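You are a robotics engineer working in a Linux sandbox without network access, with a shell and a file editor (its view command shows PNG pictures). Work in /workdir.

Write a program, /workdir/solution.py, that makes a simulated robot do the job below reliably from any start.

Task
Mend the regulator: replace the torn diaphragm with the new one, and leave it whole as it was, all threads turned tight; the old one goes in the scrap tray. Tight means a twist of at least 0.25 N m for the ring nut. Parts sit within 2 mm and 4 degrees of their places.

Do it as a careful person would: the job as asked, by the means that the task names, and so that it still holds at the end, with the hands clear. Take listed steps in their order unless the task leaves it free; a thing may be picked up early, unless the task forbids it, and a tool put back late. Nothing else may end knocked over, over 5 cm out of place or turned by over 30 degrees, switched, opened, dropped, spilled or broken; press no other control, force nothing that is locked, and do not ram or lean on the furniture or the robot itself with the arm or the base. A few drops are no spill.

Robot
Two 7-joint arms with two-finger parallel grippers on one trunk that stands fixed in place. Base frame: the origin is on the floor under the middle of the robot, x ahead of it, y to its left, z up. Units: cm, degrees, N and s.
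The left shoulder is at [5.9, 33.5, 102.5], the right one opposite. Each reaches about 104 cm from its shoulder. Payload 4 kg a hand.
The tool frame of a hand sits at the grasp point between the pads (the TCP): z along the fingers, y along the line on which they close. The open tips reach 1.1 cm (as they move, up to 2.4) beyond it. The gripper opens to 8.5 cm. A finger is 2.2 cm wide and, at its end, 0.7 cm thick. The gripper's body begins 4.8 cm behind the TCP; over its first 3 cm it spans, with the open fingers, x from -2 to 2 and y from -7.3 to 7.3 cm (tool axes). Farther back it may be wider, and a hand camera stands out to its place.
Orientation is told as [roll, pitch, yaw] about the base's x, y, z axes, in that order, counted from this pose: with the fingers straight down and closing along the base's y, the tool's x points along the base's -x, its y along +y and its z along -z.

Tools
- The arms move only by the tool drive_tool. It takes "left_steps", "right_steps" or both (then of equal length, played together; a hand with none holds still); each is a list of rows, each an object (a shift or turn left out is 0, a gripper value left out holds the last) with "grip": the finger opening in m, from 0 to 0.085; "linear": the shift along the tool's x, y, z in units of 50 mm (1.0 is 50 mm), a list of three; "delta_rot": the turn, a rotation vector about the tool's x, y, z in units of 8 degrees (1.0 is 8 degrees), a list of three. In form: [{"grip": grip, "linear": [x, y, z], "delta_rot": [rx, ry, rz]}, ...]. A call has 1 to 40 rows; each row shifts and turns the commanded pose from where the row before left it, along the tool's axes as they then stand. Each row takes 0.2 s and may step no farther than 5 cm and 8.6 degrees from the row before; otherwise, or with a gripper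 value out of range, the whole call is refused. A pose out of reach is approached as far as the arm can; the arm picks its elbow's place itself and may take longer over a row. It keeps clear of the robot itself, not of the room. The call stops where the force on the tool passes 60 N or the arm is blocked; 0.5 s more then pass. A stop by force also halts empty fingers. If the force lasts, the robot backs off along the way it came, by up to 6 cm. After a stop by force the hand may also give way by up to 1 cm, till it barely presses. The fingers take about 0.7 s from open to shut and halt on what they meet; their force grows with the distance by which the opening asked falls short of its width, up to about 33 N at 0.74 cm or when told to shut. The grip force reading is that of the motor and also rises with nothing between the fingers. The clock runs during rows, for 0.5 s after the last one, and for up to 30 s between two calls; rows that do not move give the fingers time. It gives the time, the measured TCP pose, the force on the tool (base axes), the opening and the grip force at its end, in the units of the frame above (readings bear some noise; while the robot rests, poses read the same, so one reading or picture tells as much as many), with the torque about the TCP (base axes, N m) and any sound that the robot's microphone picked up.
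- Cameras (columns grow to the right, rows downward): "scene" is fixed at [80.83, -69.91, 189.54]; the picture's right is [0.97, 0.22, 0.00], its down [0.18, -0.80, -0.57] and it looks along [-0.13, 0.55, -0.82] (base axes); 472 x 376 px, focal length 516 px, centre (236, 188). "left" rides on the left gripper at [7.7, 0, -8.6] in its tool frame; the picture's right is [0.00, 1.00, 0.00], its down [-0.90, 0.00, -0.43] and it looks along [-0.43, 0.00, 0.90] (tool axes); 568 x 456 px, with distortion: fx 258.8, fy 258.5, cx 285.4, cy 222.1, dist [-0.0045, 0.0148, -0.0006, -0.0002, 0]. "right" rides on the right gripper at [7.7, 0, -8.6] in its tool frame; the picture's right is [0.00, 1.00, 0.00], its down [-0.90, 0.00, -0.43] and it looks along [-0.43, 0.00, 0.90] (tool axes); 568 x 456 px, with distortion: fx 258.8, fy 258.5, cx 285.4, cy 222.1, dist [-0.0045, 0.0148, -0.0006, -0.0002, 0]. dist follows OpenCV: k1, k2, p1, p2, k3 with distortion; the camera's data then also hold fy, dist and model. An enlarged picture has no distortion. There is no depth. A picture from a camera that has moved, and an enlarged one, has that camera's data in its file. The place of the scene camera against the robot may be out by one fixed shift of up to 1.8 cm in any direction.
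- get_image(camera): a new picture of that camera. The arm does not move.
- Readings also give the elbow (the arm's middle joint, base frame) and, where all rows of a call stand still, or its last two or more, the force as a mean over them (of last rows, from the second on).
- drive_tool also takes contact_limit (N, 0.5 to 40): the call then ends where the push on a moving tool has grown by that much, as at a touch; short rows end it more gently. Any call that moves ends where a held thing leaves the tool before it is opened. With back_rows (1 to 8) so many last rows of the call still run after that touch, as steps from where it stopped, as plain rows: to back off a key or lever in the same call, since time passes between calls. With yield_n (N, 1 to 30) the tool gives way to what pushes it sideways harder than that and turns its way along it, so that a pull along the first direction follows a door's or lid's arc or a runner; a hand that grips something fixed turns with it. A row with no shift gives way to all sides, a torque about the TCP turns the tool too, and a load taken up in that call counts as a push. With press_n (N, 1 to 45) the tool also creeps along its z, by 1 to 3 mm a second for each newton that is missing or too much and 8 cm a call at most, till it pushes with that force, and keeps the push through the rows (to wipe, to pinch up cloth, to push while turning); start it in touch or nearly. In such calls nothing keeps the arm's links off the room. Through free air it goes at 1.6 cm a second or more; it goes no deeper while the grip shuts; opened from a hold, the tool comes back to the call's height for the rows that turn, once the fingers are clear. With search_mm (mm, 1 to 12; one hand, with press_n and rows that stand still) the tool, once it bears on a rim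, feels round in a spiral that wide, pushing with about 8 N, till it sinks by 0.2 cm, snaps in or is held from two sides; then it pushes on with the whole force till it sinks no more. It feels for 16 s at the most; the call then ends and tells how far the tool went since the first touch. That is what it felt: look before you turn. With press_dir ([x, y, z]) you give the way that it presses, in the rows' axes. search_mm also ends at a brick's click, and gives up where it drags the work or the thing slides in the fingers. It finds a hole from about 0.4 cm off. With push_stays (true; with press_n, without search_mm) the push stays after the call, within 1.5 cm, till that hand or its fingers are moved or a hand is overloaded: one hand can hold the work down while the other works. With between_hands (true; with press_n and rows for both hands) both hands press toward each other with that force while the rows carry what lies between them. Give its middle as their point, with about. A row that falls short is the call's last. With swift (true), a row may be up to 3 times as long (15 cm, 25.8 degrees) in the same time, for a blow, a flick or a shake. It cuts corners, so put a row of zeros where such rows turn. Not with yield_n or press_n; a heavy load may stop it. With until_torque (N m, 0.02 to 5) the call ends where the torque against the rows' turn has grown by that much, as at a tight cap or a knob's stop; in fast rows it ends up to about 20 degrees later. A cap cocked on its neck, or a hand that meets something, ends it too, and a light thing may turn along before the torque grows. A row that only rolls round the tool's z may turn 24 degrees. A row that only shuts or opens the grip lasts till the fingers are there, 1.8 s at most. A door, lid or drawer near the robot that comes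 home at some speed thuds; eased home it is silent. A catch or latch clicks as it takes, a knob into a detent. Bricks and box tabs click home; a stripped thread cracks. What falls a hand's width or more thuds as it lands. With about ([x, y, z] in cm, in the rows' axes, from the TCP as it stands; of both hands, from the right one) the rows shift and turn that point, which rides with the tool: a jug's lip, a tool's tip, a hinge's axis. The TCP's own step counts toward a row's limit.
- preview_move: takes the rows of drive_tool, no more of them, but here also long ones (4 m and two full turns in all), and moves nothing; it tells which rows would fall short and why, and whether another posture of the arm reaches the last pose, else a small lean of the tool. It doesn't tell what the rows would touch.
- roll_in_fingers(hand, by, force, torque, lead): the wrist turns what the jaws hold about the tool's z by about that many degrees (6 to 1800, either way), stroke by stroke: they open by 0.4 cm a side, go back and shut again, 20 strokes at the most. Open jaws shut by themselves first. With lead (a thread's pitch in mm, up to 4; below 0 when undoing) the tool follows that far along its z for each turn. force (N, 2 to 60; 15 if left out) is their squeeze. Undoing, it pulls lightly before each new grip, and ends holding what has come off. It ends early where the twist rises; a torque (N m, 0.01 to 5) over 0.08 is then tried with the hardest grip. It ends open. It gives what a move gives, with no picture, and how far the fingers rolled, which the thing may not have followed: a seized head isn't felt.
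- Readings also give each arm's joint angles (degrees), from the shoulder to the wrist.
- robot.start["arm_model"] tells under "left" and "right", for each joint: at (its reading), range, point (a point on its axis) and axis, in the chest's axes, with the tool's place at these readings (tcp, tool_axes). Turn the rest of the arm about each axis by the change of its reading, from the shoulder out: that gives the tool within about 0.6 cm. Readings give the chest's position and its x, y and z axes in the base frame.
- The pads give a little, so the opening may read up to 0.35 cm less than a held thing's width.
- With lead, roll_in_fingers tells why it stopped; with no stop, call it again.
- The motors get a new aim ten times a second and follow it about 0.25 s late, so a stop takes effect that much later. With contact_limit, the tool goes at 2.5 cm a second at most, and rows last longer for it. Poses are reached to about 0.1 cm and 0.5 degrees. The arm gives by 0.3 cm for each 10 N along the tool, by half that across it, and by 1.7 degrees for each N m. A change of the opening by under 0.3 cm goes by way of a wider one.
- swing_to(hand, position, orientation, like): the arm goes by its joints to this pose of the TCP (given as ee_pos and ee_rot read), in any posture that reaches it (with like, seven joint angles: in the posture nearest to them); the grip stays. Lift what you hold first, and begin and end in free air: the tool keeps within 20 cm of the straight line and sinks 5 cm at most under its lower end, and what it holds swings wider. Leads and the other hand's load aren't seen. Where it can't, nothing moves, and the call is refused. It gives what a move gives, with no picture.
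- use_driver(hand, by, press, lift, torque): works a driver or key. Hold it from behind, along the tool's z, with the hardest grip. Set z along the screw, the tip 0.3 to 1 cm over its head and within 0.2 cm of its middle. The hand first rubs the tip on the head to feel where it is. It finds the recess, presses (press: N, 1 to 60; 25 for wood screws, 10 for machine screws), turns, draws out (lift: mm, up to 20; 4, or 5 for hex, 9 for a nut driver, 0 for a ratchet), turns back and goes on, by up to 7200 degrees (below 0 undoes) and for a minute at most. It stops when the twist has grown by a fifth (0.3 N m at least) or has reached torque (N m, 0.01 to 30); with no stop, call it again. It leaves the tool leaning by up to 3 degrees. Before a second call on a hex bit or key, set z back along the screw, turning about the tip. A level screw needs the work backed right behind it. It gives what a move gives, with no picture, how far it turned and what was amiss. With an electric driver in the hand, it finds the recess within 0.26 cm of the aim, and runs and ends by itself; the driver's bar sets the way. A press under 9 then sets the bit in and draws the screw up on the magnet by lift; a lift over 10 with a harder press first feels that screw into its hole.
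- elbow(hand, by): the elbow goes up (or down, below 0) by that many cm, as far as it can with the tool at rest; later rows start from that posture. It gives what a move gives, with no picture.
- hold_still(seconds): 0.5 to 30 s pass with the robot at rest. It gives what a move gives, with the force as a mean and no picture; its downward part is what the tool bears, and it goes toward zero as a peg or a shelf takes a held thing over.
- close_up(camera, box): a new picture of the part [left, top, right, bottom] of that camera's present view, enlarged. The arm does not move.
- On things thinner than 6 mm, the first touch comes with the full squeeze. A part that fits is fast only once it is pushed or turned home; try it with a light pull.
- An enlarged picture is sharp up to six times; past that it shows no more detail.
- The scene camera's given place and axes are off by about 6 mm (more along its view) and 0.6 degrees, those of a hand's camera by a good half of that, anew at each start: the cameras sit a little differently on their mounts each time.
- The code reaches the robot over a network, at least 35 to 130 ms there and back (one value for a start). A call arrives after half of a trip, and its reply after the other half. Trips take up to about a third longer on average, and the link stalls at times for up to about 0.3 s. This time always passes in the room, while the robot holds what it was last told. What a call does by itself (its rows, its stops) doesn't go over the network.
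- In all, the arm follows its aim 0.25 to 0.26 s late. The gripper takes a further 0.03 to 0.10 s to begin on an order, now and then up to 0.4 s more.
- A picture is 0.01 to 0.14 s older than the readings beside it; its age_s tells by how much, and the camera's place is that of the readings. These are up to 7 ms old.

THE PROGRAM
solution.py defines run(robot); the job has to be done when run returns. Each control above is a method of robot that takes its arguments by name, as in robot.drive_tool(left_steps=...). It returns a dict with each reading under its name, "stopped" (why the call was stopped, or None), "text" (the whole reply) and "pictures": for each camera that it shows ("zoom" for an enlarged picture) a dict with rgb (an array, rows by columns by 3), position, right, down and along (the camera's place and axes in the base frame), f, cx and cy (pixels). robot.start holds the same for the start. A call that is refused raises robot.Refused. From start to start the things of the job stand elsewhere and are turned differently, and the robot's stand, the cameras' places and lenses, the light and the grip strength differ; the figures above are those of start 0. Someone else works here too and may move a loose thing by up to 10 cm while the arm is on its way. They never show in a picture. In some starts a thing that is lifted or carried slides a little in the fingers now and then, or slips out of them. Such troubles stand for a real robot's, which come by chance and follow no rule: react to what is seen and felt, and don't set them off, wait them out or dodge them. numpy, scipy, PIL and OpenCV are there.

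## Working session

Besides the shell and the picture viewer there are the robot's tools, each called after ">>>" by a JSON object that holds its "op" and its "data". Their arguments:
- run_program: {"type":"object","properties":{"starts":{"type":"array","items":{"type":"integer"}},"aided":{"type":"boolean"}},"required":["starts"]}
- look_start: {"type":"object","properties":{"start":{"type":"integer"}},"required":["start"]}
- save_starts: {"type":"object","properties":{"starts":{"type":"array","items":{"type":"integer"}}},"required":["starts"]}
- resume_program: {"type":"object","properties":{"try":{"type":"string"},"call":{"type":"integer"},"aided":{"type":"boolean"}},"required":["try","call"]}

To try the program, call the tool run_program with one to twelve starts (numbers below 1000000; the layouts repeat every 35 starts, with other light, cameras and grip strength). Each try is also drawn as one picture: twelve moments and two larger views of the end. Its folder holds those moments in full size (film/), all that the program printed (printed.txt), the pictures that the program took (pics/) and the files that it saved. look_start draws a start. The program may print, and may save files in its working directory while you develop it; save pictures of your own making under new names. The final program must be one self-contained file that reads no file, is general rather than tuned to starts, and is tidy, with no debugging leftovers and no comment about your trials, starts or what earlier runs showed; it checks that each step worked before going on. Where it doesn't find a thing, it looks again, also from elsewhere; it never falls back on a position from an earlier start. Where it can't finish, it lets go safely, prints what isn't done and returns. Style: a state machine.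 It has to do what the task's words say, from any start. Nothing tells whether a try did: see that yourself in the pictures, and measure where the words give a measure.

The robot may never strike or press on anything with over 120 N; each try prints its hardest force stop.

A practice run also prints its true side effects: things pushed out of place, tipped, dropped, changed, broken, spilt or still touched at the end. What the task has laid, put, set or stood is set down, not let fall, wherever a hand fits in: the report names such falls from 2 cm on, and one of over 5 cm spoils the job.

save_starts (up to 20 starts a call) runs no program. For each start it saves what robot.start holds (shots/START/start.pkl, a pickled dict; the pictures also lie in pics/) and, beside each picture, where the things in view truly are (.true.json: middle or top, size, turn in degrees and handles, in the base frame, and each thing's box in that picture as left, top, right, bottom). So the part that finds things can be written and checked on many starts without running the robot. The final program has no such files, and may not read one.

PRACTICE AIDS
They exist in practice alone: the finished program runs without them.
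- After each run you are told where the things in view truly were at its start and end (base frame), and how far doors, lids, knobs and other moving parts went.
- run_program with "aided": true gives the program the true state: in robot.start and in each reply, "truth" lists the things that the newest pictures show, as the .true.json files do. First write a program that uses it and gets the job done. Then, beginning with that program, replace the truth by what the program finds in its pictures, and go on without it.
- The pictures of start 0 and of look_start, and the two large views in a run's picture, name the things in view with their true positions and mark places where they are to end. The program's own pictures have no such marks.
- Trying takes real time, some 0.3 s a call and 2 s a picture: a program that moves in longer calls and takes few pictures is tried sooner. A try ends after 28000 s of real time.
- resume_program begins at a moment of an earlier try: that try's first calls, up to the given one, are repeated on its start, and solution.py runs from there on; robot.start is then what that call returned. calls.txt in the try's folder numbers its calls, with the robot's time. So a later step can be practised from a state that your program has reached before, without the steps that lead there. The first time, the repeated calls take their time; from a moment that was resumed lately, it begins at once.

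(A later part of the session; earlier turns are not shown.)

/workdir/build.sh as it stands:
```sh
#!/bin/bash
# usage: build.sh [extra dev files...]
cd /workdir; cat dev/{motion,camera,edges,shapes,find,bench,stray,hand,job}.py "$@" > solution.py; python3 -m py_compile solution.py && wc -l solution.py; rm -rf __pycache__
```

```bash
cd /workdir && cat dev/bench.py dev/stray.py
```

```text
# ---------------------------------------------------------------- what is known of the bench

SEAT_HEIGHT = 5.5       # of the diaphragm's seat over the table
NUT_TIGHT = 5.4         # of the nut's underside when it is screwed home
THREAD_LENGTH, THREAD_PITCH = 0.6, 0.2


class Grip(NamedTuple):
    """A way to hold a part: the tips go `depth` past the point of its axis at `height`."""
    width: float
    height: float
    depth: float
    by_ends: bool = False


@dataclass(eq=False)
class Part:
    """A loose part. Its pose is None while nobody knows where it is."""
    name: str
    shape: Shape
    colour: str
    fitted_height: float  # of its underside over the table, when put into the regulator
    slack: float          # felt this much too high, it still counts as in
    grips: tuple
    topples: float        # let go with up to this tilt, it falls on its feet
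    lying_tilts: tuple    # the other tilts with which it stays at rest
    pose: Pose = None
    last_seen: np.ndarray = None
    balked: int = 0       # how often there was no way to move it

    @property
    def release_tilts(self):
        """The tilts with which it may be let go, best first; laid down, it takes a second round."""
        tilts = np.linspace(0.0, self.topples, 2 + int(self.topples // 12))[1:]
        return [0.0] + [sign * tilt for tilt in (*tilts, *self.lying_tilts) for sign in (1, -1)]

    @property
    def body(self):
        return Body(self.shape, self.pose)

    @property
    def middle(self):
        return self.pose.at(self.shape.height / 2)


class Bench:
    """The regulator, its parts and what stands round them."""

    def __init__(self):
        self.nut = Part("ring nut", NUT, "brass", NUT_TIGHT + THREAD_LENGTH, 0.28,
                        (Grip(5.68, 0.8, 0.55), Grip(1.6, 0.8, -0.5, True)), 50.0, (85.0, 180.0))
        self.bonnet = Part("bonnet", BONNET, "brass", SEAT_HEIGHT + 0.4, 0.3,
                           (Grip(2.97, 2.7, 0.7), Grip(2.97, 3.4, 0.9), Grip(4.2, 0.1, 0.9),
                            Grip(4.65, 2.3, 0.9, True)), 15.0, (100.0,))
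        self.spring = Part("spring", SPRING, "coiled", SEAT_HEIGHT + 0.6, 1.1,
                           (Grip(1.95, 1.9, 0.6), Grip(1.95, 2.9, 0.6), Grip(1.95, -0.1, 0.6),
                            Grip(3.4, 1.7, 0.6, True)), 5.0, (90.0,))
        grips = Grip(1.19, 1.6, 0.53), Grip(4.15, 0.2, 0.9)
        self.new = Part("new diaphragm", DISC, "orange", SEAT_HEIGHT, 0.4, grips, 50.0, (130.0,))
        self.old = Part("torn diaphragm", TORN, "dull", SEAT_HEIGHT, 0.4, grips, 140.0, (130.0,))
        self.whole = [self.new, self.spring, self.bonnet, self.nut]
        self.parts = [*self.whole, self.old]
        self.stack = []  # the parts in the regulator, from the bottom up
        self.in_doubt = False  # whether something may have upset them
        self.aligned = False  # whether the bonnet is turned as it was found
        self.foot = self.yaw = self.slot = self.tray = self.board = self.map = None

    @property
    def table(self):
        return self.foot[2]

    def fitted_pose(self, part):
        return Pose(self.foot + UP * part.fitted_height)

    def put_in(self, part):
        part.pose = self.fitted_pose(part)
        self.stack.append(part)
        self.in_doubt = False
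        self.aligned &= part is self.nut

    def lift_out(self, part):
        if part in self.stack:
            self.stack.remove(part)
        part.pose = None

    def lose(self, part, point):
        self.lift_out(part)
        part.last_seen = point
        self.in_doubt |= span(point - self.foot) < 9.0

    def top(self):
        """The height of the regulator with the parts that are in it."""
        return max([self.table + SEAT_HEIGHT + NECK.height]
                   + [part.pose.base[2] + part.shape.height for part in self.stack])

    def stands_free(self, part):
        """Whether the part is upright on the table, with nothing right beside it."""
        if part.pose.tilt > 4.0 or abs(part.pose.base[2] - self.table) > 0.3:
            return False
        return self.keeps_off(part, part.body, 0.3)

    def keeps_off(self, part, body, distance):
        """Whether the part, filling this body, is so far from all other things."""
        skin = np.vstack(body.hulls())
        return all(solid.distance(skin).min() > distance for solid, _ in self.obstacles(part))

    def settle(self, part):
        """On the open table a part rests at one of a few tilts; correct a pose near to that."""
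        for tilt in (0.0, *part.lying_tilts):
            if abs(part.pose.tilt - tilt) < 20.0:
                axis = turned(tilt * unit(np.cross(UP, part.pose.axis))) @ UP
                body = Body(part.shape, Pose(part.middle - axis * part.shape.height / 2, axis))
                sink = body.lowest - self.table
                body.pose.base[2] -= sink
                if abs(sink) < 0.6 and self.keeps_off(part, body, 0.0):
                    part.pose = body.pose

    def sits_right(self, part):
        """Whether the part is in its place in the regulator; the nut may be screwed down."""
        off = part.pose.base - self.fitted_pose(part).base
        lowest = -0.35 - (THREAD_LENGTH if part is self.nut else 0.0)
        return span(off) < 0.35 and lowest < off[2] < 0.35 and part.pose.tilt < 4.0

    def over_tray(self, point):
        return bool(self.tray) and self.tray.distance(flat(point) + UP * self.tray.middle[2]) < -0.5

    def level_under(self, point):
        return self.table + TRAY_FLOOR * self.over_tray(point)

    def housing(self):
        """The regulator's body with its ports."""
        return [Body(NECK, Pose(self.foot + UP * SEAT_HEIGHT)),
                standing_box(self.foot, self.yaw, 2.6, 2.2, 4.4),
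                Body(PORTS, Pose(self.foot + UP * 2.8, towards(self.yaw)))]

    def plate(self, height=0.6):
        return standing_box(self.foot, self.yaw, 6.5, 3.8, height)

    def tray_walls(self):
        middle, axes, half = self.tray
        return [Box(middle + axes @ (side * way * (half - 0.15)), axes, np.where(way, 0.15, half))
                for way, side in product(np.eye(3)[:2], (-1, 1))]

    def bodies(self, without=None):
        return [part.body for part in self.parts if part.pose and part is not without]

    def obstacles(self, without=None):
        """The solids on the table, each with the berth that it is given."""
        solids = [(self.board, 2.5)] if self.board else []
        if self.yaw is None:
            return solids
        solids += [*zip(self.housing(), (0.1, 0.5, 0.5)), (self.plate(1.0), 0.2)]
        solids += [(part.body, 0.05 if part in self.stack else 0.9)
                   for part in self.parts if part.pose and part is not without]
        if self.in_doubt and any(part.pose is None and part is not without for part in self.parts):
            solids.append((standing_box(self.foot, self.yaw, 3.5, 3.5, self.top() - self.table), 2.5))
        if self.tray:
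            middle, axes, half = self.tray
            floor = standing_box(middle - UP * half[2], bearing(axes[:, 0]), *half[:2], TRAY_FLOOR)
            solids += [(floor, 0.1)] + [(wall, 0.9) for wall in self.tray_walls()]
        return solids

    def room(self, points, without=None, care=1.0):
        """How far each point keeps outside the berths of the table and of all that is on it."""
        return np.min([points[..., 2] - self.table - 0.12 * care]
                      + [solid.distance(points) - care * berth
                         for solid, berth in self.obstacles(without)], 0)

    def occluders(self, without=None):
        """The round things that may hide a part's edges."""
        return [solid for solid in self.housing() if isinstance(solid, Body)] + self.bodies(without)

    def explained(self, view, without=None, point=None):
        """The pixels that show the hand, the housing, the leaflet or a part whose place is known.

        In the search for a part the tray's walls count too. Given a point, the grey housing is
        left out where it lies behind a coloured part there.
        """
        solids = self.housing() + self.bodies(without)
        if without and self.tray:
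            solids += self.tray_walls()
        if point is not None and without.colour in view.colours and point[2] > self.table + SEAT_HEIGHT:
            solids = solids[2:]
        mask = view.hidden | view.cover([hull for solid in solids for hull in solid.hulls(0.15)])
        return mask | view.cover_box(self.board) if self.board else mask

    def exposure(self):
        """For each degree round the regulator: how readily a part would roll off the table there."""
        reach = np.arange(8.0, 46.0)
        rays = self.foot + reach[:, None] * np.array([towards(turn) for turn in range(360)])[:, None]
        walled = np.zeros(rays.shape[:2], bool)
        for wall in filter(None, (self.board, self.tray)):
            walled |= (wall.distance(rays + UP) < 1.5) & (self.map.at(self.map.bare_radius, rays) == 0)
        off = ~self.map.holds(rays) & ~np.logical_or.accumulate(walled, 1)
        return gaussian_filter1d(0.3 * ~walled.any(1) + off.mean(1), 25.0, mode="wrap")

    def free_spots(self, part, reachable):
        """Roomy places on the bare table near the regulator, on its sheltered side if may be."""
        points = self.map.points[::2, ::2].reshape(-1, 3)
        room = np.min([self.map.at(self.map.bare_radius, points)]
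                      + [solid.distance(points + UP * 0.3) for solid, _ in self.obstacles(part)], 0)
        room -= part.shape.radius
        way = points - self.foot
        turn = np.degrees(np.arctan2(way[:, 1], way[:, 0])).astype(int)
        cost = (np.linalg.norm(way, axis=1) + 2.0 * np.maximum(4.0 - room, 0.0)
                + np.maximum(10.0 - self.map.at(self.map.to_edge, points), 0.0)
                + 30.0 * self.exposure()[turn])
        cost[(room < 1.8) | ~reachable(points)] = np.inf
        spots = []
        while len(spots) < 20 and np.isfinite(cost.min()):
            spots.append(points[cost.argmin()])
            cost[np.linalg.norm(points - spots[-1], axis=1) < 2.0 + 0.3 * len(spots)] = np.inf
        return spots

    def surroundings(self):
        """Points on the table round the regulator, the nearest first."""
        points = [self.foot + radius * towards(self.yaw + turn)
                  for radius, step in ((18.0, 90), (36.0, 45)) for turn in range(0, 360, step)]
        return [self.foot] + [point for point in points if self.map.holds(point)
                              and not (self.board and self.board.distance(point) < 2.0)]

    def stray_points(self, part, views):
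        """Where something of the part's colour shows that is not accounted for, the likeliest first."""
        seen, longest = [], part.shape.height + 2.0 * part.shape.radius + 1.5
        for view in views:
            scale = view.f / (view.position[2] - self.table)
            mask = part_mask(view, part.colour, scale, self.explained(view, part))
            for points in blobs(view, mask, self.table + 0.5, 2.0, 45.0):
                middle, length, width, _ = outline_box(points)
                if self.map.holds(middle):
                    seen.append((middle, min(width / part.shape.radius, longest / length, 1.0) ** 2))

        def worth(point):
            votes = sum(vote for other, vote in seen if span(point - other) < 2.5)
            return votes - span(point - part.last_seen) / 100.0
        found = []
        for point in sorted((point for point, _ in seen), key=worth, reverse=True):
            if all(span(point - other) > 2.5 for other in found):
                found.append(point)
        return found


# ---------------------------------------------------------------- parts that have gone astray

def part_mask(view, colour, scale, unknown):
    """The pixels that may show a part. Coils show by their texture, dull rubber by its shade too."""
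    def disc(size):
        return cv2.getStructuringElement(cv2.MORPH_ELLIPSE, (int(size * scale) | 1,) * 2)

    def blur(image, size):
        return cv2.GaussianBlur(image, (0, 0), size * scale + 0.3)
    light, thinnest = np.log(view.rgb.mean(2) + 20.0), 1.0
    if colour in view.colours:
        mask, thinnest = view.colours[colour], 0.25
    elif colour == "coiled":
        coil = max(0.11, 1.6 / scale)
        mask = blur(np.abs(blur(light, 0.03) - blur(light, coil)), coil) > 0.035
    else:
        light = blur(light, 0.02)
        mask = ((np.hypot(*np.gradient(light)) * scale > 0.8)
                | (light < cv2.morphologyEx(light, cv2.MORPH_CLOSE, np.ones(disc(5.5).shape)) - 0.3))
    if colour not in view.colours:
        fringe = cv2.dilate(view.hidden.astype(np.uint8), np.ones((9, 9))) > 0
        unknown = unknown | fringe | view.colours["red"] | view.colours["blue"]
    mask = cv2.morphologyEx((mask & ~unknown).astype(np.uint8), cv2.MORPH_CLOSE, disc(0.35))
    for contour in cv2.findContours(mask, cv2.RETR_CCOMP, cv2.CHAIN_APPROX_NONE)[0]:
        if cv2.contourArea(contour) < 16.0 * scale ** 2:
            cv2.drawContours(mask, [contour], -1, 1, -1)
    return cv2.morphologyEx(mask, cv2.MORPH_OPEN, disc(thinnest)) > 0


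def patch_near(view, colour, unknown, point):
    """The convex outline, filled, of the patch of a colour that is large and near the point."""
    scale = view.scale(point)
    mask, gap = part_mask(view, colour, scale, unknown), 3.0 if colour in view.colours else 0.5
    joined = cv2.dilate(mask.astype(np.uint8), np.ones((int(gap * scale) | 1,) * 2))
    count, labels, _, centres = cv2.connectedComponentsWithStats(joined)
    if count < 2:
        return None
    off = np.linalg.norm(centres[1:] - view.project(point), axis=1) / scale
    label = 1 + np.argmax(np.bincount(labels[mask], minlength=count)[1:] / (4.0 + off ** 2))
    outline = cv2.convexHull(np.argwhere(mask & (labels == label))[:, ::-1].astype(np.int32))
    return cv2.fillConvexPoly(np.zeros(mask.shape, np.uint8), outline, 1) > 0


def poses_by_outline(bench, part, views, point):
    """Poses at which a part's outline covers what shows near the point, each with its overlap."""
    overlaps, across, pulls = [], np.zeros((3, 3)), np.zeros(3)
    for view in views:
        unknown = bench.explained(view, part, point)
        patch = patch_near(view, part.colour, unknown, point)
        if patch is not None:
            overlaps.append(Overlap(view, patch, unknown, point, 12.0))
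            ray = view.ray(np.argwhere(patch).mean(0)[::-1])
            across += np.eye(3) - np.outer(ray, ray)
            pulls += view.position - ray * (ray @ view.position)
    if len(overlaps) < 2:
        return []
    middle = np.linalg.solve(across + 1e-3 * np.eye(3), pulls + 1e-3 * point)
    shape = Shape(part.shape.tiers[:1], ()) if part.colour == "orange" else part.shape

    def cover(pose):
        corners = np.vstack(Body(shape, pose).hulls(0.06))
        return np.mean([overlap([corners]) for overlap in overlaps])

    def free(axis, x):
        frame = Pose(middle, axis).frame @ turned([x[3], x[4], 0.0])
        return centred(shape, middle + x[:3], frame @ UP)

    def resting(axis, x):
        pose = free(turned(UP * x[2]) @ axis, [x[0], x[1], 0.0, 0.0, 0.0])
        pose.base[2] += bench.level_under(middle) - Body(part.shape, pose).lowest
        return pose

    def best(pose, tilts, steps, count):
        axes = [turned(tilt * towards(turn)) @ UP
                for tilt in tilts for turn in range(0, 360 if tilt % 180 else 1, 45)]
        for axis in sorted(axes, key=lambda axis: -cover(pose(axis, np.zeros(5))))[:count]:
            x, fit = climb(lambda x, axis=axis: cover(pose(axis, x)), steps)
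            yield pose(axis, x), fit
    found = list(best(free, (0, 40, 90, 135, 180), [0.4, 0.4, 0.6, 12.0, 12.0], 3))
    found += [(pose, fit + 0.05) for tilts, count in (([0], 1), (part.lying_tilts, 4))
              for pose, fit in best(resting, tilts, [0.4, 0.4, 15.0], count)
              if bench.keeps_off(part, Body(part.shape, pose), -0.2)]
    return sorted(found, key=lambda item: -item[1])


def poses_by_edges(shape, views, middle):
    """Poses near a point, upright or cocked, the one at which a shape's edges fit best first."""
    moves = block(*[np.arange(-2.0, 2.0, 0.12)] * 3)
    grids = []
    for view in views:
        step = 0.12 * view.scale(middle)
        cells = np.rint((view.project(middle + moves) - view.project(middle)) / step)
        cells, index = np.unique(cells, axis=0, return_inverse=True)
        grids.append((step * cells, step, index.ravel()))
    found = []
    for tilt, count in ((0, 1), (15, 6), (30, 10), (45, 14)):
        for turn in np.linspace(0.0, 360.0, count, endpoint=False):
            pose = centred(shape, middle, turned(tilt * towards(turn)) @ UP)
            tracers = [Tracer(view, shape, pose, ()) for view in views]
            fits = sum(tracer.fits(shifts, step)[index]
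                       for tracer, (shifts, step, index) in zip(tracers, grids))
            found.append((fits.max() / (1 + sum(len(tracer.pixels) for tracer in tracers)),
                          Pose(pose.base + moves[fits.argmax()], pose.axis)))
    return [pose for _, pose in sorted(found, key=lambda item: -item[0])]


def centred(shape, middle, axis):
    return Pose(middle - axis * shape.height / 2, axis)


def upended(pose, height):
    return Pose(pose.at(height), -pose.axis)


def seat_is_empty(bench, views):
    """Whether the brass ring at the bottom of the regulator's neck shows from above."""
    view = min(views, key=lambda view: span(view.position - bench.foot))
    ring = [bench.foot + 0.39 * towards(turn) + UP * (SEAT_HEIGHT + 0.1) for turn in range(0, 360, 15)]
    return np.mean(view.lookup(view.colours["brass"], view.project(ring))) > 0.4


def evidence(views, shape, pose, others):
    """The share of a shape's edges that the views, each by itself, bear out; and their number."""
    counts = [len(Tracer(view, shape, pose, others).pixels) for view in views]
    shares = [fit_shape([view], shape, pose, 0.03 * view.axes.T[:2], (), others)[1] for view in views]
    return np.dot(shares, counts) / max(sum(counts), 1), sum(counts)


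def locate(bench, part, views, point):
    """The pose of a part that lies any way up near the point, or None if it is not there."""
    shape, others, home = part.shape, bench.occluders(part), bench.fitted_pose(part)

    def borne_out(seeds, play, least=0.46):
        for seed in seeds:
            pose, agreement = fit_shape(views, shape, seed, play * np.eye(3),
                                        7.0 * seed.frame.T[:2], others)
            if agreement > 0.33:
                share, count = evidence(views, shape, pose, others)
                if share > least:
                    yield pose, 1.0 + (share - 0.25) * count

    outlines = [item for item in poses_by_outline(bench, part, views, point) if item[1] > 0.55]
    seeds = []
    if part is not bench.spring:
        thickness = shape.tiers[0][1] if part is bench.new else shape.height
        for found, _ in outlines[:6]:
            for pose in (found, upended(found, thickness)):
                if all(angle(pose.axis, other.axis) > 10.0 for other in seeds):
                    seeds.append(pose)
    found = list(borne_out(seeds, 0.25))
    if span(point - bench.foot) < 1.0 and not (part is bench.old and seat_is_empty(bench, views)):
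        found += borne_out([home], 0.1)
        if not found:
            perched = poses_by_edges(shape, views, home.at(shape.height / 2 + 1.2))
            found += borne_out(perched[:4], 0.2, least=0.5)
    found += [(pose, fit) for pose, fit in outlines if fit > 0.7]
    for pose, _ in sorted(found, key=lambda item: -item[1]):
        if Body(shape, pose).lowest > bench.table - 0.5:
            return upended(pose, shape.height) if part is bench.spring and pose.tilt > 90 else pose
    return None
```

```bash
cd /workdir && cat dev/hand.py dev/probe.py
```

```text
# ---------------------------------------------------------------- a hand at work

LEANS = (-30.0, 72.0)   # how far the tool may lean with a part in it
FINGER_PLAY = 1.6       # how much wider than a part the fingers open round it
OPEN = 8.5
GIVE = 0.03             # cm that the arm gives for each newton along the tool
SLIDE = 1.0             # how far a part may sink in the fingers unnoticed
HOVER = SLIDE + 0.9     # how high a part is brought over the place where it is to go
# where room is short, a grip is taken this much higher up and this much less deep
EASINGS = ((0, 0), (0.3, 0), (0, 0.3), (0.3, 0.3), (0.6, 0), (0, 0.6))


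def hand_spheres(gap):
    """The fingers, the gripper's body, its camera and the wrist as (x, y, z, radius)."""
    tip, half = tip_reach(gap), gap / 2
    side = [(x, half + y, tip - z, 0.0) for x in (-1.1, 0.0, 1.1)
            for y, z in ((0.05, 0.0), (0.7, 0.0), (0.05, 1.2), (1.5, 1.2), (0.05, 2.4), (1.9, 2.4))]
    side += [(0.0, half + 1.3, tip - 4.4, 1.5), (0.0, 5.3, -6.4, 2.2), (0.0, 1.8, -7.0, 2.2),
             (8.2, 3.5, -9.8, 2.4)]
    middle = [(8.2, 0.0, -9.8, 2.4), (0.0, 0.0, -9.8, 4.0)]
    middle += [(0.0, 0.0, -z, 5.0) for z in (14.0, 19.0, 25.0, 31.0)]
    return np.vstack([side, np.multiply(side, [1, -1, 1, 1]), middle])


class Grasp(NamedTuple):
    """Where the tool goes to take a part: its offset from the part's base, and its axes."""
    part: Part
    width: float
    offset: np.ndarray
    axes: np.ndarray

    @property
    def point(self):
        return self.part.pose.base + self.offset

    @property
    def hold(self):
        return Hold(self.part, self.width, self.part.pose.seen_from(self.point, self.axes))


@dataclass
class Hold:
    """A part between the fingers: its pose in the tool's frame, and how far pictures err on it."""
    part: Part
    width: float
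    pose: Pose
    bias: np.ndarray = field(default_factory=lambda: np.zeros(3))

    def lean_for(self, tilt):
        """The lean of the tool that gives the part this tilt; held by its ends, it stays level."""
        x, y, z = self.pose.axis
        if abs(y) > 0.7:
            return 0.0 if abs(abs(tilt) - 90.0) <= 10.0 else np.inf
        return wrap(np.degrees(np.arctan2(x, -z)) - tilt)

    @property
    def skin(self):
        """Points all over the part, in the tool's frame."""
        along = self.pose.at(np.linspace(0.0, self.part.shape.height, 3)[:, None])
        return np.vstack([*Body(self.part.shape, self.pose).hulls(), along])

    def tool_point(self, goal, axes):
        """Where the tool is when the part's lowest point is at the goal's height, right over it."""
        middle = axes @ self.pose.at(self.part.shape.height / 2)
        return goal - flat(middle) - UP * (self.skin @ axes[2]).min()


class Hand(Arm):
    """An arm with its gripper and camera, moving among the things on the bench."""

    def __init__(self, link, side, bench):
        super().__init__(link, side)
        self.bench, self.camera = bench, Camera(link, self)
        self.hold = None

    # ------------------------------------------------------------ planning

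    def room(self, poses, gap, hold=None, care=1.0, bulk_only=False):
        """For each pose of the tool, how far the hand keeps off everything."""
        spheres = hand_spheres(gap)
        if bulk_only:
            spheres = spheres[spheres[:, 3] > 0]
        points = np.array([point + spheres[:, :3] @ axes.T for point, axes in poses])
        return (self.bench.room(points, hold and hold.part, care) - spheres[:, 3]).min(1)

    def workable(self, poses, hold, care):
        """At which poses the hand can open and shut round the part, back off and lift it."""
        points, axes = (np.array(column) for column in zip(*poses))
        behind = list(zip(points - 3.0 * axes[..., 2], axes))
        good = np.all([self.spare_reach(points + UP * lift, axes) > care for lift in (0.0, 7.0)], 0)
        for stage, gap in ((poses, hold.width), (poses, hold.width + FINGER_PLAY),
                           (behind, hold.width + FINGER_PLAY)):
            if good.any():
                good &= self.room(stage, gap, hold, care) > 0
        return [pose for pose in compress(poses, good) if self.joints_allow(*pose)]

    def grasps(self, part, slant, care):
        """The ways to take a part with the tool at this slant to its axis, the deepest first."""
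        found = []
        grips = [grip for grip in part.grips if abs(slant) == 90 or not grip.by_ends]
        for grip, (rise, back) in product(grips, EASINGS):
            poses = []
            for turn in range(0, 360, 15):
                axes = part.pose.frame @ tool_axes(turn, slant)
                along = part.pose.axis
                if grip.by_ends:
                    axes, along = axes @ turned(UP * 90.0), axes[:, 1] * np.sign(slant)
                depth = grip.depth - back - tip_reach(grip.width)
                poses.append((part.pose.at(grip.height) + rise * along + depth * axes[:, 2], axes))
            hold = Hold(part, grip.width, part.pose.seen_from(*poses[0]))
            spheres = hand_spheres(grip.width)
            if np.min(Body(part.shape, hold.pose).distance(spheres[:, :3]) - spheres[:, 3]) < 0.07:
                continue
            poses = self.workable(poses, hold, care)
            if poses:
                room = np.minimum(self.room(poses, OPEN, hold, bulk_only=True), 2.5)
                cost = [abs(self.twist(*pose)) / 60 + angle(pose[1][:, 2], -UP) / 10 for pose in poses]
                point, axes = poses[np.argmin(cost - room)]
                found.append(Grasp(part, grip.width, point - part.pose.base, axes))
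        return found

    def set_down_pose(self, hold, goals, tilt, care):
        """The first goal at which the part can be let go with this tilt, and the tool's axes."""
        heading, lean = split_axes(self.aim_axes)[1], hold.lean_for(tilt)
        if not LEANS[0] <= lean <= LEANS[1]:
            return None
        for goal in goals:
            twist = self.present_twist() - wrap(self.azimuth(goal) - self.azimuth(self.aim))
            turns = [turn for turn in range(-330, 331, 15) if abs(twist + turn) < 180]
            choices = [tool_axes(heading + turn, lean) for turn in sorted(turns, key=abs)]
            poses = [(hold.tool_point(goal, axes), axes) for axes in choices]
            for _, axes in self.workable(poses, hold, care):
                if abs(tilt) <= hold.part.topples or self.can_raise(goal, axes, hold):
                    return goal, axes
        return None

    def can_raise(self, goal, axes, hold):
        """Whether a part that is laid down there leaves room to be taken again and stood up."""
        pose = goal + UP * 3.0, tool_axes(bearing(axes @ hold.pose.axis), -25.0)
        return (abs(self.twist(*pose)) < 120 and self.joints_allow(*pose)
                and self.spare_reach(pose[0] + UP * 7.0, pose[1]) > 2.0
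                and self.room([pose], OPEN, hold, bulk_only=True)[0] > 1.0)

    # ------------------------------------------------------------ moving

    def go(self, poses, pace=3.0, grip=None, **options):
        """Follow the poses; a load that stirs in the fingers is checked, and carried on."""
        for _ in range(5):
            arrived = self.follow(poses, pace, grip, **options)
            stirred = "left the tool" in (self.link.now["stopped"] or "")
            self.check_hold()
            if arrived or not stirred:
                return arrived
            nearest = np.argmin([np.linalg.norm(point - self.aim) + angle(axes[:, 0], self.aim_axes[:, 0]) / 8
                                 for point, axes in poses])
            poses = poses[min(nearest + 1, len(poses) - 1):]
        return False

    def clearance(self, poses, grip):
        """For each pose, the room that the hand has, and the part in it even if it slides."""
        rooms = [self.room(poses, gap, self.hold) for gap in {self.gap, grip or self.gap}]
        if self.hold:
            skin = self.hold.skin
            points = np.array([point + skin @ axes.T for point, axes in poses])
            rooms += [self.bench.room(points - UP * sunk, self.hold.part).min(1)
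                      for sunk in (0.0, SLIDE)]
        return np.min(rooms, 0)

    def arc(self, point, axes, grip, pace, slope):
        """The way to a pose, raised wherever it must be to clear everything; loads stay low."""
        way = self.sweep(point, axes)
        heights = np.linspace(self.aim[2], point[2], len(way))
        along = np.linspace(0.0, span(point - self.aim), len(way))
        if self.hold:
            heights[1:-1] = heights.min() + np.minimum(along, along[::-1])[1:-1].clip(0, 8) / 2

        def poses(indices):
            return [(self.drawn_in(flat(way[i][0]) + UP * heights[i], way[i][1]), way[i][1])
                    for i in indices]
        tight = np.arange(len(way))
        while len(tight := tight[self.clearance(poses(tight), grip) < 0.7]):
            heights[tight] += 0.4
            if heights.max() > self.bench.table + 70.0:
                raise Trouble("there is no clear way")
        apart = np.maximum(np.abs(along[:, None] - along) - 0.6 * pace, 0.0)
        heights = (heights - slope * apart).max(1)
        return poses(range(len(way)))

    def cross(self, point, axes, grip):
        """Go straight up, over to the pose and down to it; tells whether the joints allowed it."""
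        pace, slope = (1.5, 2.0) if self.hold else (3.0, 0.5)
        arc = self.arc(point, axes, grip, pace, slope)
        for leg, speed, opening in ((arc[:1], 0.7 * pace, None), (arc[1:], pace, grip),
                                    ([(point, axes)], 0.7 * pace, None)):
            needed = leg[-1] is arc[-1] or np.linalg.norm(leg[-1][0] - self.aim) > 0.05
            if needed and not self.go(leg, speed, opening):
                if self.link.now["stopped"]:
                    raise Trouble(f"the arm was stopped: {self.link.now['stopped']}")
                return False
        return True

    def travel(self, point, axes, grip=None):
        """Go to a pose by a clear way; from a plain posture, if it can't be done from this one."""
        plain = not self.hold and angle(axes[:, 2], -UP) < 45.0
        if not self.cross(point, axes, grip) or (plain and self.wound_up):
            self.unwind()
            if not self.cross(point, axes, grip):
                self.barred.append((point, axes))
                raise OutOfReach("the arm did not get there")

    def stand_off(self, point, axes):
        """Bring the open hand as near to a pose as is clear and within reach."""
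        for lift in np.arange(0.0, 30.0):
            pose = self.drawn_in(point + UP * lift, axes), axes
            if self.room([pose], OPEN)[0] > 1.0:
                break
        self.travel(*pose, grip=OPEN)

    def look_from(self, point, axes):
        """For a look it will do to get near the pose."""
        with suppress(OutOfReach):
            self.stand_off(point, axes)

    def look_at(self, point, twist, lean, distance):
        """Have the point in view, this far beyond the open fingers."""
        axes = tool_axes(self.azimuth(point) + twist, lean)
        self.look_from(point - distance * axes[:, 2], axes)

    def look_down_on(self, point, heading, height):
        """Have the camera straight over the point."""
        poses = [(point + UP * height - axes @ self.camera.offset, axes)
                 for axes in (tool_axes(heading + turn, 15.0) for turn in range(0, 360, 30))]
        poses = [pose for pose in poses if abs(self.twist(*pose)) < MOST_TWIST]
        cost = [max(-self.spare_reach(*pose), 0.0) + abs(wrap(split_axes(pose[1])[1] - heading)) / 180
                for pose in poses]
        self.look_from(*poses[np.argmin(cost - np.minimum(self.room(poses, OPEN), 1.0))])

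    def withdraw(self):
        """Open the fingers a little, if they are round something, and back away."""
        width = self.hold.width if self.hold else self.gap
        self.hold, self.in_free_air = None, True
        if width < OPEN - FINGER_PLAY:
            self.set_grip(width + FINGER_PLAY)
        self.move(self.drawn_in(self.aim - 4.5 * self.aim_axes[:, 2], self.aim_axes), pace=1.5)

    # ------------------------------------------------------------ holding

    def grips(self, width):
        return abs(self.gap - width) < 0.35 and self.reading("gripper_force") > 8.0

    def check_hold(self):
        if self.hold and not self.grips(self.hold.width):
            self.force()
            if not self.grips(self.hold.width):
                part = self.hold.part
                self.bench.lose(part, self.held_pose().base)
                self.withdraw()
                raise Trouble(f"the {part.name} is not in the fingers")

    def held_pose(self):
        return self.hold.pose.carried_to(self.position, self.axes)

    def take(self, grasp):
        """Close in on a part from the pose behind it, and grip it."""
        behind = grasp.point - 3.0 * grasp.axes[:, 2]
        if not (self.move(behind, grasp.axes, pace=2.0, grip=grasp.width + FINGER_PLAY)
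                and self.move(grasp.point, pace=0.8, contact_limit=8.0)):
            self.bench.lose(grasp.part, grasp.part.pose.base)
            self.withdraw()
            raise Trouble(f"the fingers met something on the way to the {grasp.part.name}")
        self.set_grip(0.0)
        pose = grasp.part.pose.seen_from(self.position, self.axes)
        pose.base[1] -= pose.at(grasp.part.shape.height / 2)[1]  # the fingers have centred it
        self.hold = Hold(grasp.part, grasp.width, pose)
        self.check_hold()
        self.bench.lift_out(grasp.part)

    def sight_hold(self):
        """By how much the held part shows off the place where it is thought to be (tool's axes)."""
        part, guess = self.hold.part, self.held_pose()
        if part is self.bench.spring:  # its coils look alike at any height
            return self.hold.bias
        view = self.camera.close(guess.at(part.shape.height / 2), 3.5)
        shifts = [0.08 * unit(flat(self.axes[:, 0])), 0.03 * self.axes[:, 1], 0.5 * UP]
        pose, agreement = fit_shape([view], part.shape, guess, shifts,
                                    others=self.bench.occluders(part))
        return (pose.base - guess.base) @ self.axes if agreement > 0.45 else self.hold.bias

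    def note_hold(self):
        """Look at a part that was just gripped, to have something to compare with."""
        self.hold.bias = self.sight_hold().clip(-0.3, 0.3)

    def follow_slide(self):
        self.hold.pose.base = self.hold.pose.base + self.sight_hold() - self.hold.bias

    def height_over(self, level):
        """How far the held part's lowest point is over this level."""
        return self.position[2] + (self.hold.skin @ self.axes[2]).min() - level

    def lower(self, level, overshoot=0.5):
        """Lower the part till it touches something."""
        self.in_free_air = False
        way = [(self.aim - UP * (self.height_over(level) + overshoot), self.aim_axes)]
        if self.go(way, 0.3, contact_limit=3.5):
            raise Trouble(f"the {self.hold.part.name} found nothing to rest on")

    def set_down(self, goal, axes):
        """Carry the part over a goal on the table or in the tray and let it go there."""
        part = self.hold.part
        self.travel(self.hold.tool_point(goal + UP * HOVER, axes), axes)
        self.lower(goal[2], 1.2)
        if self.height_over(goal[2]) > 1.5:
            self.bench.map.block(goal, part.shape.radius + 2.0)
            raise Trouble(f"something is in the way of the {part.name}")
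        pose = self.held_pose()
        part.last_seen = flat(pose.base) + UP * goal[2]
        if pose.tilt < 20.0:
            part.pose = Pose(part.last_seen)
        self.withdraw()

    def press(self, rows, **options):
        """Push the part straight down for a while, the way that the options say."""
        self.link.call("drive_tool", **{f"{self.side}_steps": [{}] * rows}, press_n=6.0,
                       press_dir=(-UP @ self.aim_axes).round(4).tolist(), **options)
        self.aim = self.position - UP * GIVE * self.reading("ft_force")[2]
        self.aim_axes = self.axes
        self.check_hold()

    def is_down(self, level, slack):
        """Whether the part is down at this level; it may seem too high only for having slid."""
        if self.height_over(level) > slack:
            self.follow_slide()
        return self.height_over(level) < slack

    def insert(self, axes):
        """Carry the part over the regulator, feel it into its place and let it go."""
        part = self.hold.part
        goal = self.bench.fitted_pose(part).base
        ready = flat(goal) + UP * (self.bench.top() + HOVER)
        self.travel(self.hold.tool_point(ready, axes), axes)
        self.follow_slide()
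        self.go([(flat(self.hold.tool_point(ready, axes)) + UP * self.aim[2], axes)], 0.5)
        self.lower(goal[2])
        if not self.is_down(goal[2], part.slack / 2):
            for rows, options in ((18, {"yield_n": 1.0}), (3, {"search_mm": 3.5}),
                                  (3, {"search_mm": 5.0})):
                self.press(rows, **options)
                if self.is_down(goal[2], part.slack):
                    break
            else:
                self.bench.in_doubt = True
                raise Trouble(f"the {part.name} does not go in")
        self.bench.put_in(part)
        self.withdraw()

    def roll(self, degrees, rise=0.0, spin=8.0, **options):
        """Turn the upright tool about its own axis, anticlockwise from above."""
        shares = np.linspace(0.0, 1.0, int(abs(degrees) // 20) + 2)[1:]
        return self.follow([(self.aim + UP * rise * share, turned(UP * degrees * share) @ self.aim_axes)
                            for share in shares], spin=spin, **options)


# ---- development probe (not part of the final program)
import pickle, time, traceback, re
np.set_printoptions(precision=2, suppress=True, linewidth=200)
import builtins
def print(*a,**k):
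    with open('log.txt','a') as f: builtins.print(*a,**k,file=f)
    if len(a)==1 and str(a[0]).startswith(('Not done','The regulator is','Traceback')) or (len(a)==1 and re.match('[A-Z_]+: ',str(a[0]))): builtins.print(str(a[0])[-400:])
META=[]; TRUTH={}; JOB=[None]; TAG=['']
NAMES={'new diaphragm':'diaphragm'}
def _true(part):
    t=TRUTH.get(NAMES.get(part.name,part.name)); return t
_call=Link.call
def call(self,control,**k):
    r=_call(self,control,**k)
    for t in r.get('truth') or []:
        if 'centre' in t: TRUTH[t['name']]=t
    if control in('get_image','close_up'):
        pic=list(r['pictures'].values())[0]; J=JOB[0]; b=J.bench
        META.append(dict(tag=TAG[0],cam=k['camera'],pic={a:v for a,v in pic.items() if a!='rgb'},truth=r.get('truth'),
            mount=J.hand.camera.mount.copy() if J.hand else None,
            bench=dict(foot=b.foot,yaw=b.yaw,tray=b.tray and tuple(b.tray),board=b.board and tuple(b.board),poses={p.name:p.pose and (p.pose.base,p.pose.axis) for p in b.parts},stack=[p.name for p in b.stack]),
            now={a:v for a,v in self.now.items() if a not in('pictures','truth','text','arm_model')}))
        pickle.dump(META,open('meta.pkl','wb'))
    elif control=='drive_tool':
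        x=[l for l in r['text'].split('\n') if not l.startswith(('left_','right_','t:','chest','left joints','right joints')) and 'times; it has' not in l and 'as much as was asked' not in l and 'torque grew' not in l]
        if x: print('   !',r.get('t'),[l[:110] for l in x])
    return r
Link.call=call
_fit=fit_shape
def fit_shape(views,shape,guess,shifts,turns=(),others=(),mount=None):
    p,q=_fit(views,shape,guess,shifts,turns,others,mount)
    n={NUT:'ring nut',BONNET:'bonnet',SPRING:'spring',DISC:'diaphragm',TORN:'torn diaphragm',WHOLE_TOP:'ring nut'}.get(shape); t=TRUTH.get(n)
    e='' if not t or t['tilt']>3 else 'err %s'%(p.base-[*t['centre'][:2],t['foot_top_z'][0]])
    if VERBOSE or q<.6: print('    fit#%d'%len(META),n,len(views),'q %.2f'%q,'d',p.base-guess.base,'tilt %.1f'%p.tilt,e,'' if mount is None else mount)
    return p,q
_lower=Hand.lower
def lower(self,h,*a):
    _lower(self,h,*a); print('    lower %.2f'%self.height_over(h))
_roll=Hand.roll
def roll(self,d,*a,**k):
    t=self.present_twist(); r=_roll(self,d,*a,**k)
    if d<0 and self.gap<6: print('    roll %.0f -> %.0f'%(d,self.present_twist()-t),self.reading('wrist_torque'),self.reading('gripper_force'))
    return r
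Hand.roll=roll
Hand.lower=lower
_next=Job.next_step
def next_step(self):
    s=_next(self); TAG[0]=s[0].name+' '+(s[1].name if s[1] else '')
    print('%.0f'%self.link.now['t'],TAG[0],end='\n' if VERBOSE else '; '); return s
Job.next_step=next_step
_drop=Job.drop
def drop(self,g,t):
    r=_drop(self,g,t)
    if VERBOSE: print('    drop',self.hand.side,r[0],'slant %.0f lean %.0f twist %.0f'%(self.hand.hold.lean_for(0),angle(r[1][:,2],-UP),self.hand.twist(*r)))
    return r
Job.drop=drop
VERBOSE=True
def run(robot):
    JOB[0]=Job(robot); t=time.process_time()
    try: JOB[0].run()
    except Exception: print(traceback.format_exc()[-1500:])
    print('cpu %.0f'%(time.process_time()-t))
_locate=locate
def locate(bench,part,views,point):
    t0=time.process_time(); p=_locate(bench,part,views,point); t=_true(part)
    META[-1]['locate']=(part.name,point); pickle.dump(META,open('meta.pkl','wb'))
    print('  LOCATE#%d'%len(META),part.name,'at',point,'->',None if p is None else (p.at(part.shape.height/2),'tilt %.0f'%p.tilt),'true',t and (t['centre'],t['tilt']),'%.1fs'%(time.process_time()-t0))
    return p
AIMS=[]
_trim=Arm.trim_aim
def trim_aim(self):
    a0,x0=self.aim.copy(),self.aim_axes.copy(); _trim(self)
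    AIMS.append((self.link.now['t'],self.side,TAG[0],a0,self.position,self.aim.copy(),rotvec(self.axes@x0.T),rotvec(self.aim_axes@x0.T),NCALL[0],NSYNC[0],self.reading('joint angles')))
    pickle.dump(AIMS,open('aims.pkl','wb'))
Arm.trim_aim=trim_aim
NCALL=[0]; NSYNC=[0]; _drive=Arm.drive
def drive(self,st,*a,**k):
    NCALL[0]+=1
    if not np.allclose(self.aim,getattr(self,'_last',0)): NSYNC[0]+=1
    r=_drive(self,st,*a,**k); self._last=self.aim.copy()
    if not r: NSYNC[0]+=1
    return r
Arm.drive=drive
_slot=Job.read_slot
def read_slot(self):
    a=_slot(self); print('    slot',a,'true',TRUTH.get('bonnet',{}).get('yaw')); return a
Job.read_slot=read_slot
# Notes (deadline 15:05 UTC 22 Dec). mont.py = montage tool
Geometry (table z=74): seat floor 79.5, neck rim top 80.4, nut tight 79.4-81.0 (dia 5.7), nut at thread start 80.0-81.6; pitch 2mm, 3 turns + ~13 deg
bonnet 79.9-84.6 (body dia 2.97, flange 4.2), black screw on top; spring dia 2.0 x 3.4 (80.1-83.5), diaphragm dia 4.2 x 2.3, stem dia 1.19
Order: body, diaphragm(stem up), spring, bonnet, nut. Bonnet lifts together with loose nut (nut hangs .5 lower). Spring stands on table fine.
Tips beyond TCP: 2.4 shut, 1.1 open. Commanded pose persists between calls; aim noise sd .04cm/.15deg per move. 3N per mm along z
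Nut comes free only when pulled lightly while turning; roll_in_fingers undo kept turning & jammed (0.84Nm) -> use own strokes.
j7 limit: camera pointing at own shoulder (yaw==azimuth) is forbidden. wrist 30.95 behind TCP, shoulder-wrist max 73.5
A row that falls short ends the call. Start 0 has a slip event (grip force drops to 0 for a moment) after lifting ~3cm.
Torque readings chatter +-0.4 when a tight nut is gripped. Layouts 20-34 kept unseen for final tests.
```

```bash
cd /workdir && ./build.sh dev/probe.py
```

```text
2313 solution.py
```

>>> {"op": "run_program", "data": {"starts": [105,106,107,109,110,111,112,113], "aided": true}}

```text
start 105: the program ran to its end; ended at 481 s after 288 calls; force stops 0; side effects: none; picture: runs/046_start105/film.png
truly, at the start (base frame, cm): diaphragm middle [64.0, 6.0, 75.1], turned -63.0 degrees; bonnet middle [57.3, -2.1, 82.3], turned -45.0 degrees; ring nut middle [57.3, -2.1, 80.2], turned -45.0 degrees; scrap tray top [74.4, -18.2, 74.4], turned -59.0 degrees; scrap tray middle [74.4, -18.2, 75.2], turned -59.0 degrees
truly, at the end (base frame, cm): diaphragm middle [57.3, -2.2, 80.7], turned -63.0 degrees; bonnet middle [57.3, -2.1, 82.3], turned -46.0 degrees; ring nut middle [57.3, -2.1, 80.2], turned -69.0 degrees; torn diaphragm middle [74.3, -18.1, 75.5], turned -45.0 degrees; scrap tray top [74.4, -18.2, 74.4], turned -59.0 degrees
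truly, parts that move: brown kit box inner wall turns from 90 (shut) to 0 (open) degrees: 0 at the start, 0 to 0 on the way, 0 at the end; brown kit box wall top turns from 90 (shut) to 0 (open) degrees: -0 at the start, -0 to -0 on the way, -0 at the end; brown kit box front wall turns from 90 (shut) to 0 (open) degrees: -0 at the start, -0 to -0 on the way, -0 at the end
The regulator is mended.

start 106: the program ran to its end; ended at 435 s after 265 calls; force stops 0; side effects: none; picture: runs/046_start106/film.png
truly, at the start (base frame, cm): diaphragm middle [61.1, 32.2, 75.1], turned -88.0 degrees; bonnet middle [47.0, 44.0, 82.3], turned 0.0 degrees; ring nut middle [47.0, 44.0, 80.2], turned 0.0 degrees; scrap tray top [70.6, 49.5, 74.4], turned 21.0 degrees; regulator leaflet middle [62.0, 72.3, 87.3], turned 14.0 degrees; scrap tray middle [70.6, 49.5, 75.2], turned 21.0 degrees
truly, at the end (base frame, cm): bonnet middle [47.0, 44.0, 82.3], turned 0.0 degrees; ring nut middle [47.0, 44.0, 80.2], turned 178.0 degrees; torn diaphragm middle [70.5, 49.4, 75.5], turned 0.0 degrees; scrap tray top [70.6, 49.5, 74.4], turned 21.0 degrees
The regulator is mended.

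start 107: the program ran to its end; ended at 452 s after 271 calls; force stops 0; side effects: none; picture: runs/046_start107/film.png
truly, at the start (base frame, cm): diaphragm middle [67.4, -20.6, 75.1], turned 65.0 degrees; bonnet middle [57.3, -2.1, 82.3], turned -45.0 degrees; ring nut middle [57.3, -2.1, 80.2], turned -45.0 degrees; scrap tray top [88.1, -20.4, 74.4], turned -30.0 degrees; regulator leaflet middle [91.8, 5.6, 87.3], turned -46.0 degrees
truly, at the end (base frame, cm): diaphragm middle [57.3, -2.1, 80.7], turned 63.0 degrees; bonnet middle [57.3, -2.1, 82.3], turned -45.0 degrees; ring nut middle [57.3, -2.1, 80.2], turned -34.0 degrees; torn diaphragm middle [88.1, -20.4, 75.5], turned -60.0 degrees; scrap tray top [88.1, -20.4, 74.4], turned -30.0 degrees
truly, parts that move: brown kit box inner wall turns from 90 (shut) to 0 (open) degrees: 0 at the start, 0 to 0 on the way, 0 at the end; brown kit box right front ear turns from 90 (shut) to 0 (open) degrees: -0 at the start, -0 to -0 on the way, -0 at the end; brown kit box front wall turns from 90 (shut) to 0 (open) degrees: -0 at the start, -0 to -0 on the way, -0 at the end; brown kit box wall top turns from 90 (shut) to 0 (open) degrees: -0 at the start, -0 to -0 on the way, -0 at the end; brown kit box left front ear turns from 90 (shut) to 0 (open) degrees: -0 at the start, -0 to -0 on the way, -0 at the end
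FIT: the spring is not where it was
The regulator is mended.

start 109: the program ran to its end; ended at 570 s after 317 calls; force stops 0; side effects: none; picture: runs/046_start109/film.png
truly, at the start (base frame, cm): diaphragm middle [66.2, -6.8, 75.1], turned 107.0 degrees; bonnet middle [64.3, 5.0, 82.3], turned -45.0 degrees; ring nut middle [64.3, 5.0, 80.2], turned -45.0 degrees; scrap tray top [74.7, -15.2, 74.4], turned -42.0 degrees; scrap tray middle [74.7, -15.2, 75.2], turned -42.0 degrees
truly, at the end (base frame, cm): ring nut middle [64.3, 5.0, 80.2], turned 175.0 degrees; torn diaphragm middle [74.5, -15.3, 75.5], turned -45.0 degrees; scrap tray top [74.7, -15.2, 74.4], turned -42.0 degrees
truly, parts that move: brown kit box inner wall turns from 90 (shut) to 0 (open) degrees: 0 at the start, 0 to 0 on the way, 0 at the end; brown kit box wall top turns from 90 (shut) to 0 (open) degrees: -0 at the start, -0 to -0 on the way, -0 at the end
LAY_ASIDE: the ring nut is not in the fingers
The regulator is mended.

start 110: the program ran to its end; ended at 513 s after 301 calls; force stops 0; side effects: none; picture: runs/046_start110/film.png
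truly, at the start (base frame, cm): diaphragm middle [71.0, -20.5, 75.1], turned -146.0 degrees; bonnet middle [64.3, 5.0, 82.3], turned -45.0 degrees; ring nut middle [64.3, 5.0, 80.2], turned -45.0 degrees; scrap tray top [77.6, -7.6, 74.4], turned -44.0 degrees
truly, at the end (base frame, cm): bonnet middle [64.4, 5.0, 82.3], turned -44.0 degrees; ring nut middle [64.3, 5.0, 80.2], turned -23.0 degrees; torn diaphragm middle [77.6, -7.6, 75.5], turned -45.0 degrees; scrap tray top [77.7, -7.6, 74.4], turned -43.0 degrees
truly, parts that move: brown kit box inner wall turns from 90 (shut) to 0 (open) degrees: 0 at the start, 0 to 0 on the way, 0 at the end; brown kit box right front ear turns from 90 (shut) to 0 (open) degrees: -0 at the start, -0 to -0 on the way, -0 at the end; brown kit box wall top turns from 90 (shut) to 0 (open) degrees: -0 at the start, -0 to -0 on the way, -0 at the end
The regulator is mended.

start 111: the program ran to its end; ended at 485 s after 282 calls; force stops 0; side effects: none; picture: runs/046_start111/film.png
truly, at the start (base frame, cm): diaphragm middle [67.0, -15.9, 75.1], turned -137.0 degrees; bonnet middle [64.3, 5.0, 82.3], turned -45.0 degrees; ring nut middle [64.3, 5.0, 80.2], turned -45.0 degrees; scrap tray top [84.7, -8.8, 74.4], turned -98.0 degrees
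truly, at the end (base frame, cm): bonnet middle [64.3, 5.0, 82.3], turned -44.0 degrees; ring nut middle [64.3, 5.0, 80.2], turned -22.0 degrees; torn diaphragm middle [84.8, -8.9, 75.5], turned -45.0 degrees; scrap tray top [84.8, -8.9, 74.4], turned -98.0 degrees
truly, parts that move: brown kit box left front ear turns from 90 (shut) to 0 (open) degrees: -0 at the start, -0 to -0 on the way, -0 at the end; brown kit box front wall turns from 90 (shut) to 0 (open) degrees: -0 at the start, -0 to -0 on the way, -0 at the end
The regulator is mended.

start 112: the program ran to its end; ended at 507 s after 293 calls; force stops 0; side effects: none; picture: runs/046_start112/film.png
truly, at the start (base frame, cm): diaphragm middle [55.6, -9.5, 75.1], turned 0.0 degrees; bonnet middle [60.8, 1.4, 82.3], turned -45.0 degrees; ring nut middle [60.8, 1.4, 80.2], turned -45.0 degrees; scrap tray top [70.8, -15.8, 74.4], turned -51.0 degrees; regulator leaflet middle [82.1, 5.7, 87.3], turned -36.0 degrees
truly, at the end (base frame, cm): bonnet middle [60.8, 1.4, 82.3], turned -45.0 degrees; ring nut middle [60.8, 1.4, 80.2], turned -36.0 degrees; torn diaphragm middle [70.8, -15.8, 75.5], turned -45.0 degrees; scrap tray top [70.8, -15.8, 74.4], turned -51.0 degrees
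The regulator is mended.

start 113: the program ran to its end; ended at 499 s after 296 calls; force stops 0; side effects: none; picture: runs/046_start113/film.png
truly, at the start (base frame, cm): diaphragm middle [69.0, -19.0, 75.1], turned -146.0 degrees; bonnet middle [64.3, 5.0, 82.3], turned -45.0 degrees; ring nut middle [64.3, 5.0, 80.2], turned -45.0 degrees; scrap tray top [77.4, -4.8, 74.4], turned -132.0 degrees
truly, at the end (base frame, cm): bonnet middle [64.3, 5.0, 82.3], turned -46.0 degrees; ring nut middle [64.3, 5.0, 80.2], turned -24.0 degrees; torn diaphragm middle [77.4, -4.9, 75.5], turned -45.0 degrees; scrap tray top [77.4, -4.8, 74.4], turned -132.0 degrees
truly, parts that move: brown kit box inner wall turns from 90 (shut) to 0 (open) degrees: 0 at the start, 0 to 0 on the way, 0 at the end; brown kit box right front ear turns from 90 (shut) to 0 (open) degrees: -0 at the start, -0 to -0 on the way, -0 at the end
The regulator is mended.
```

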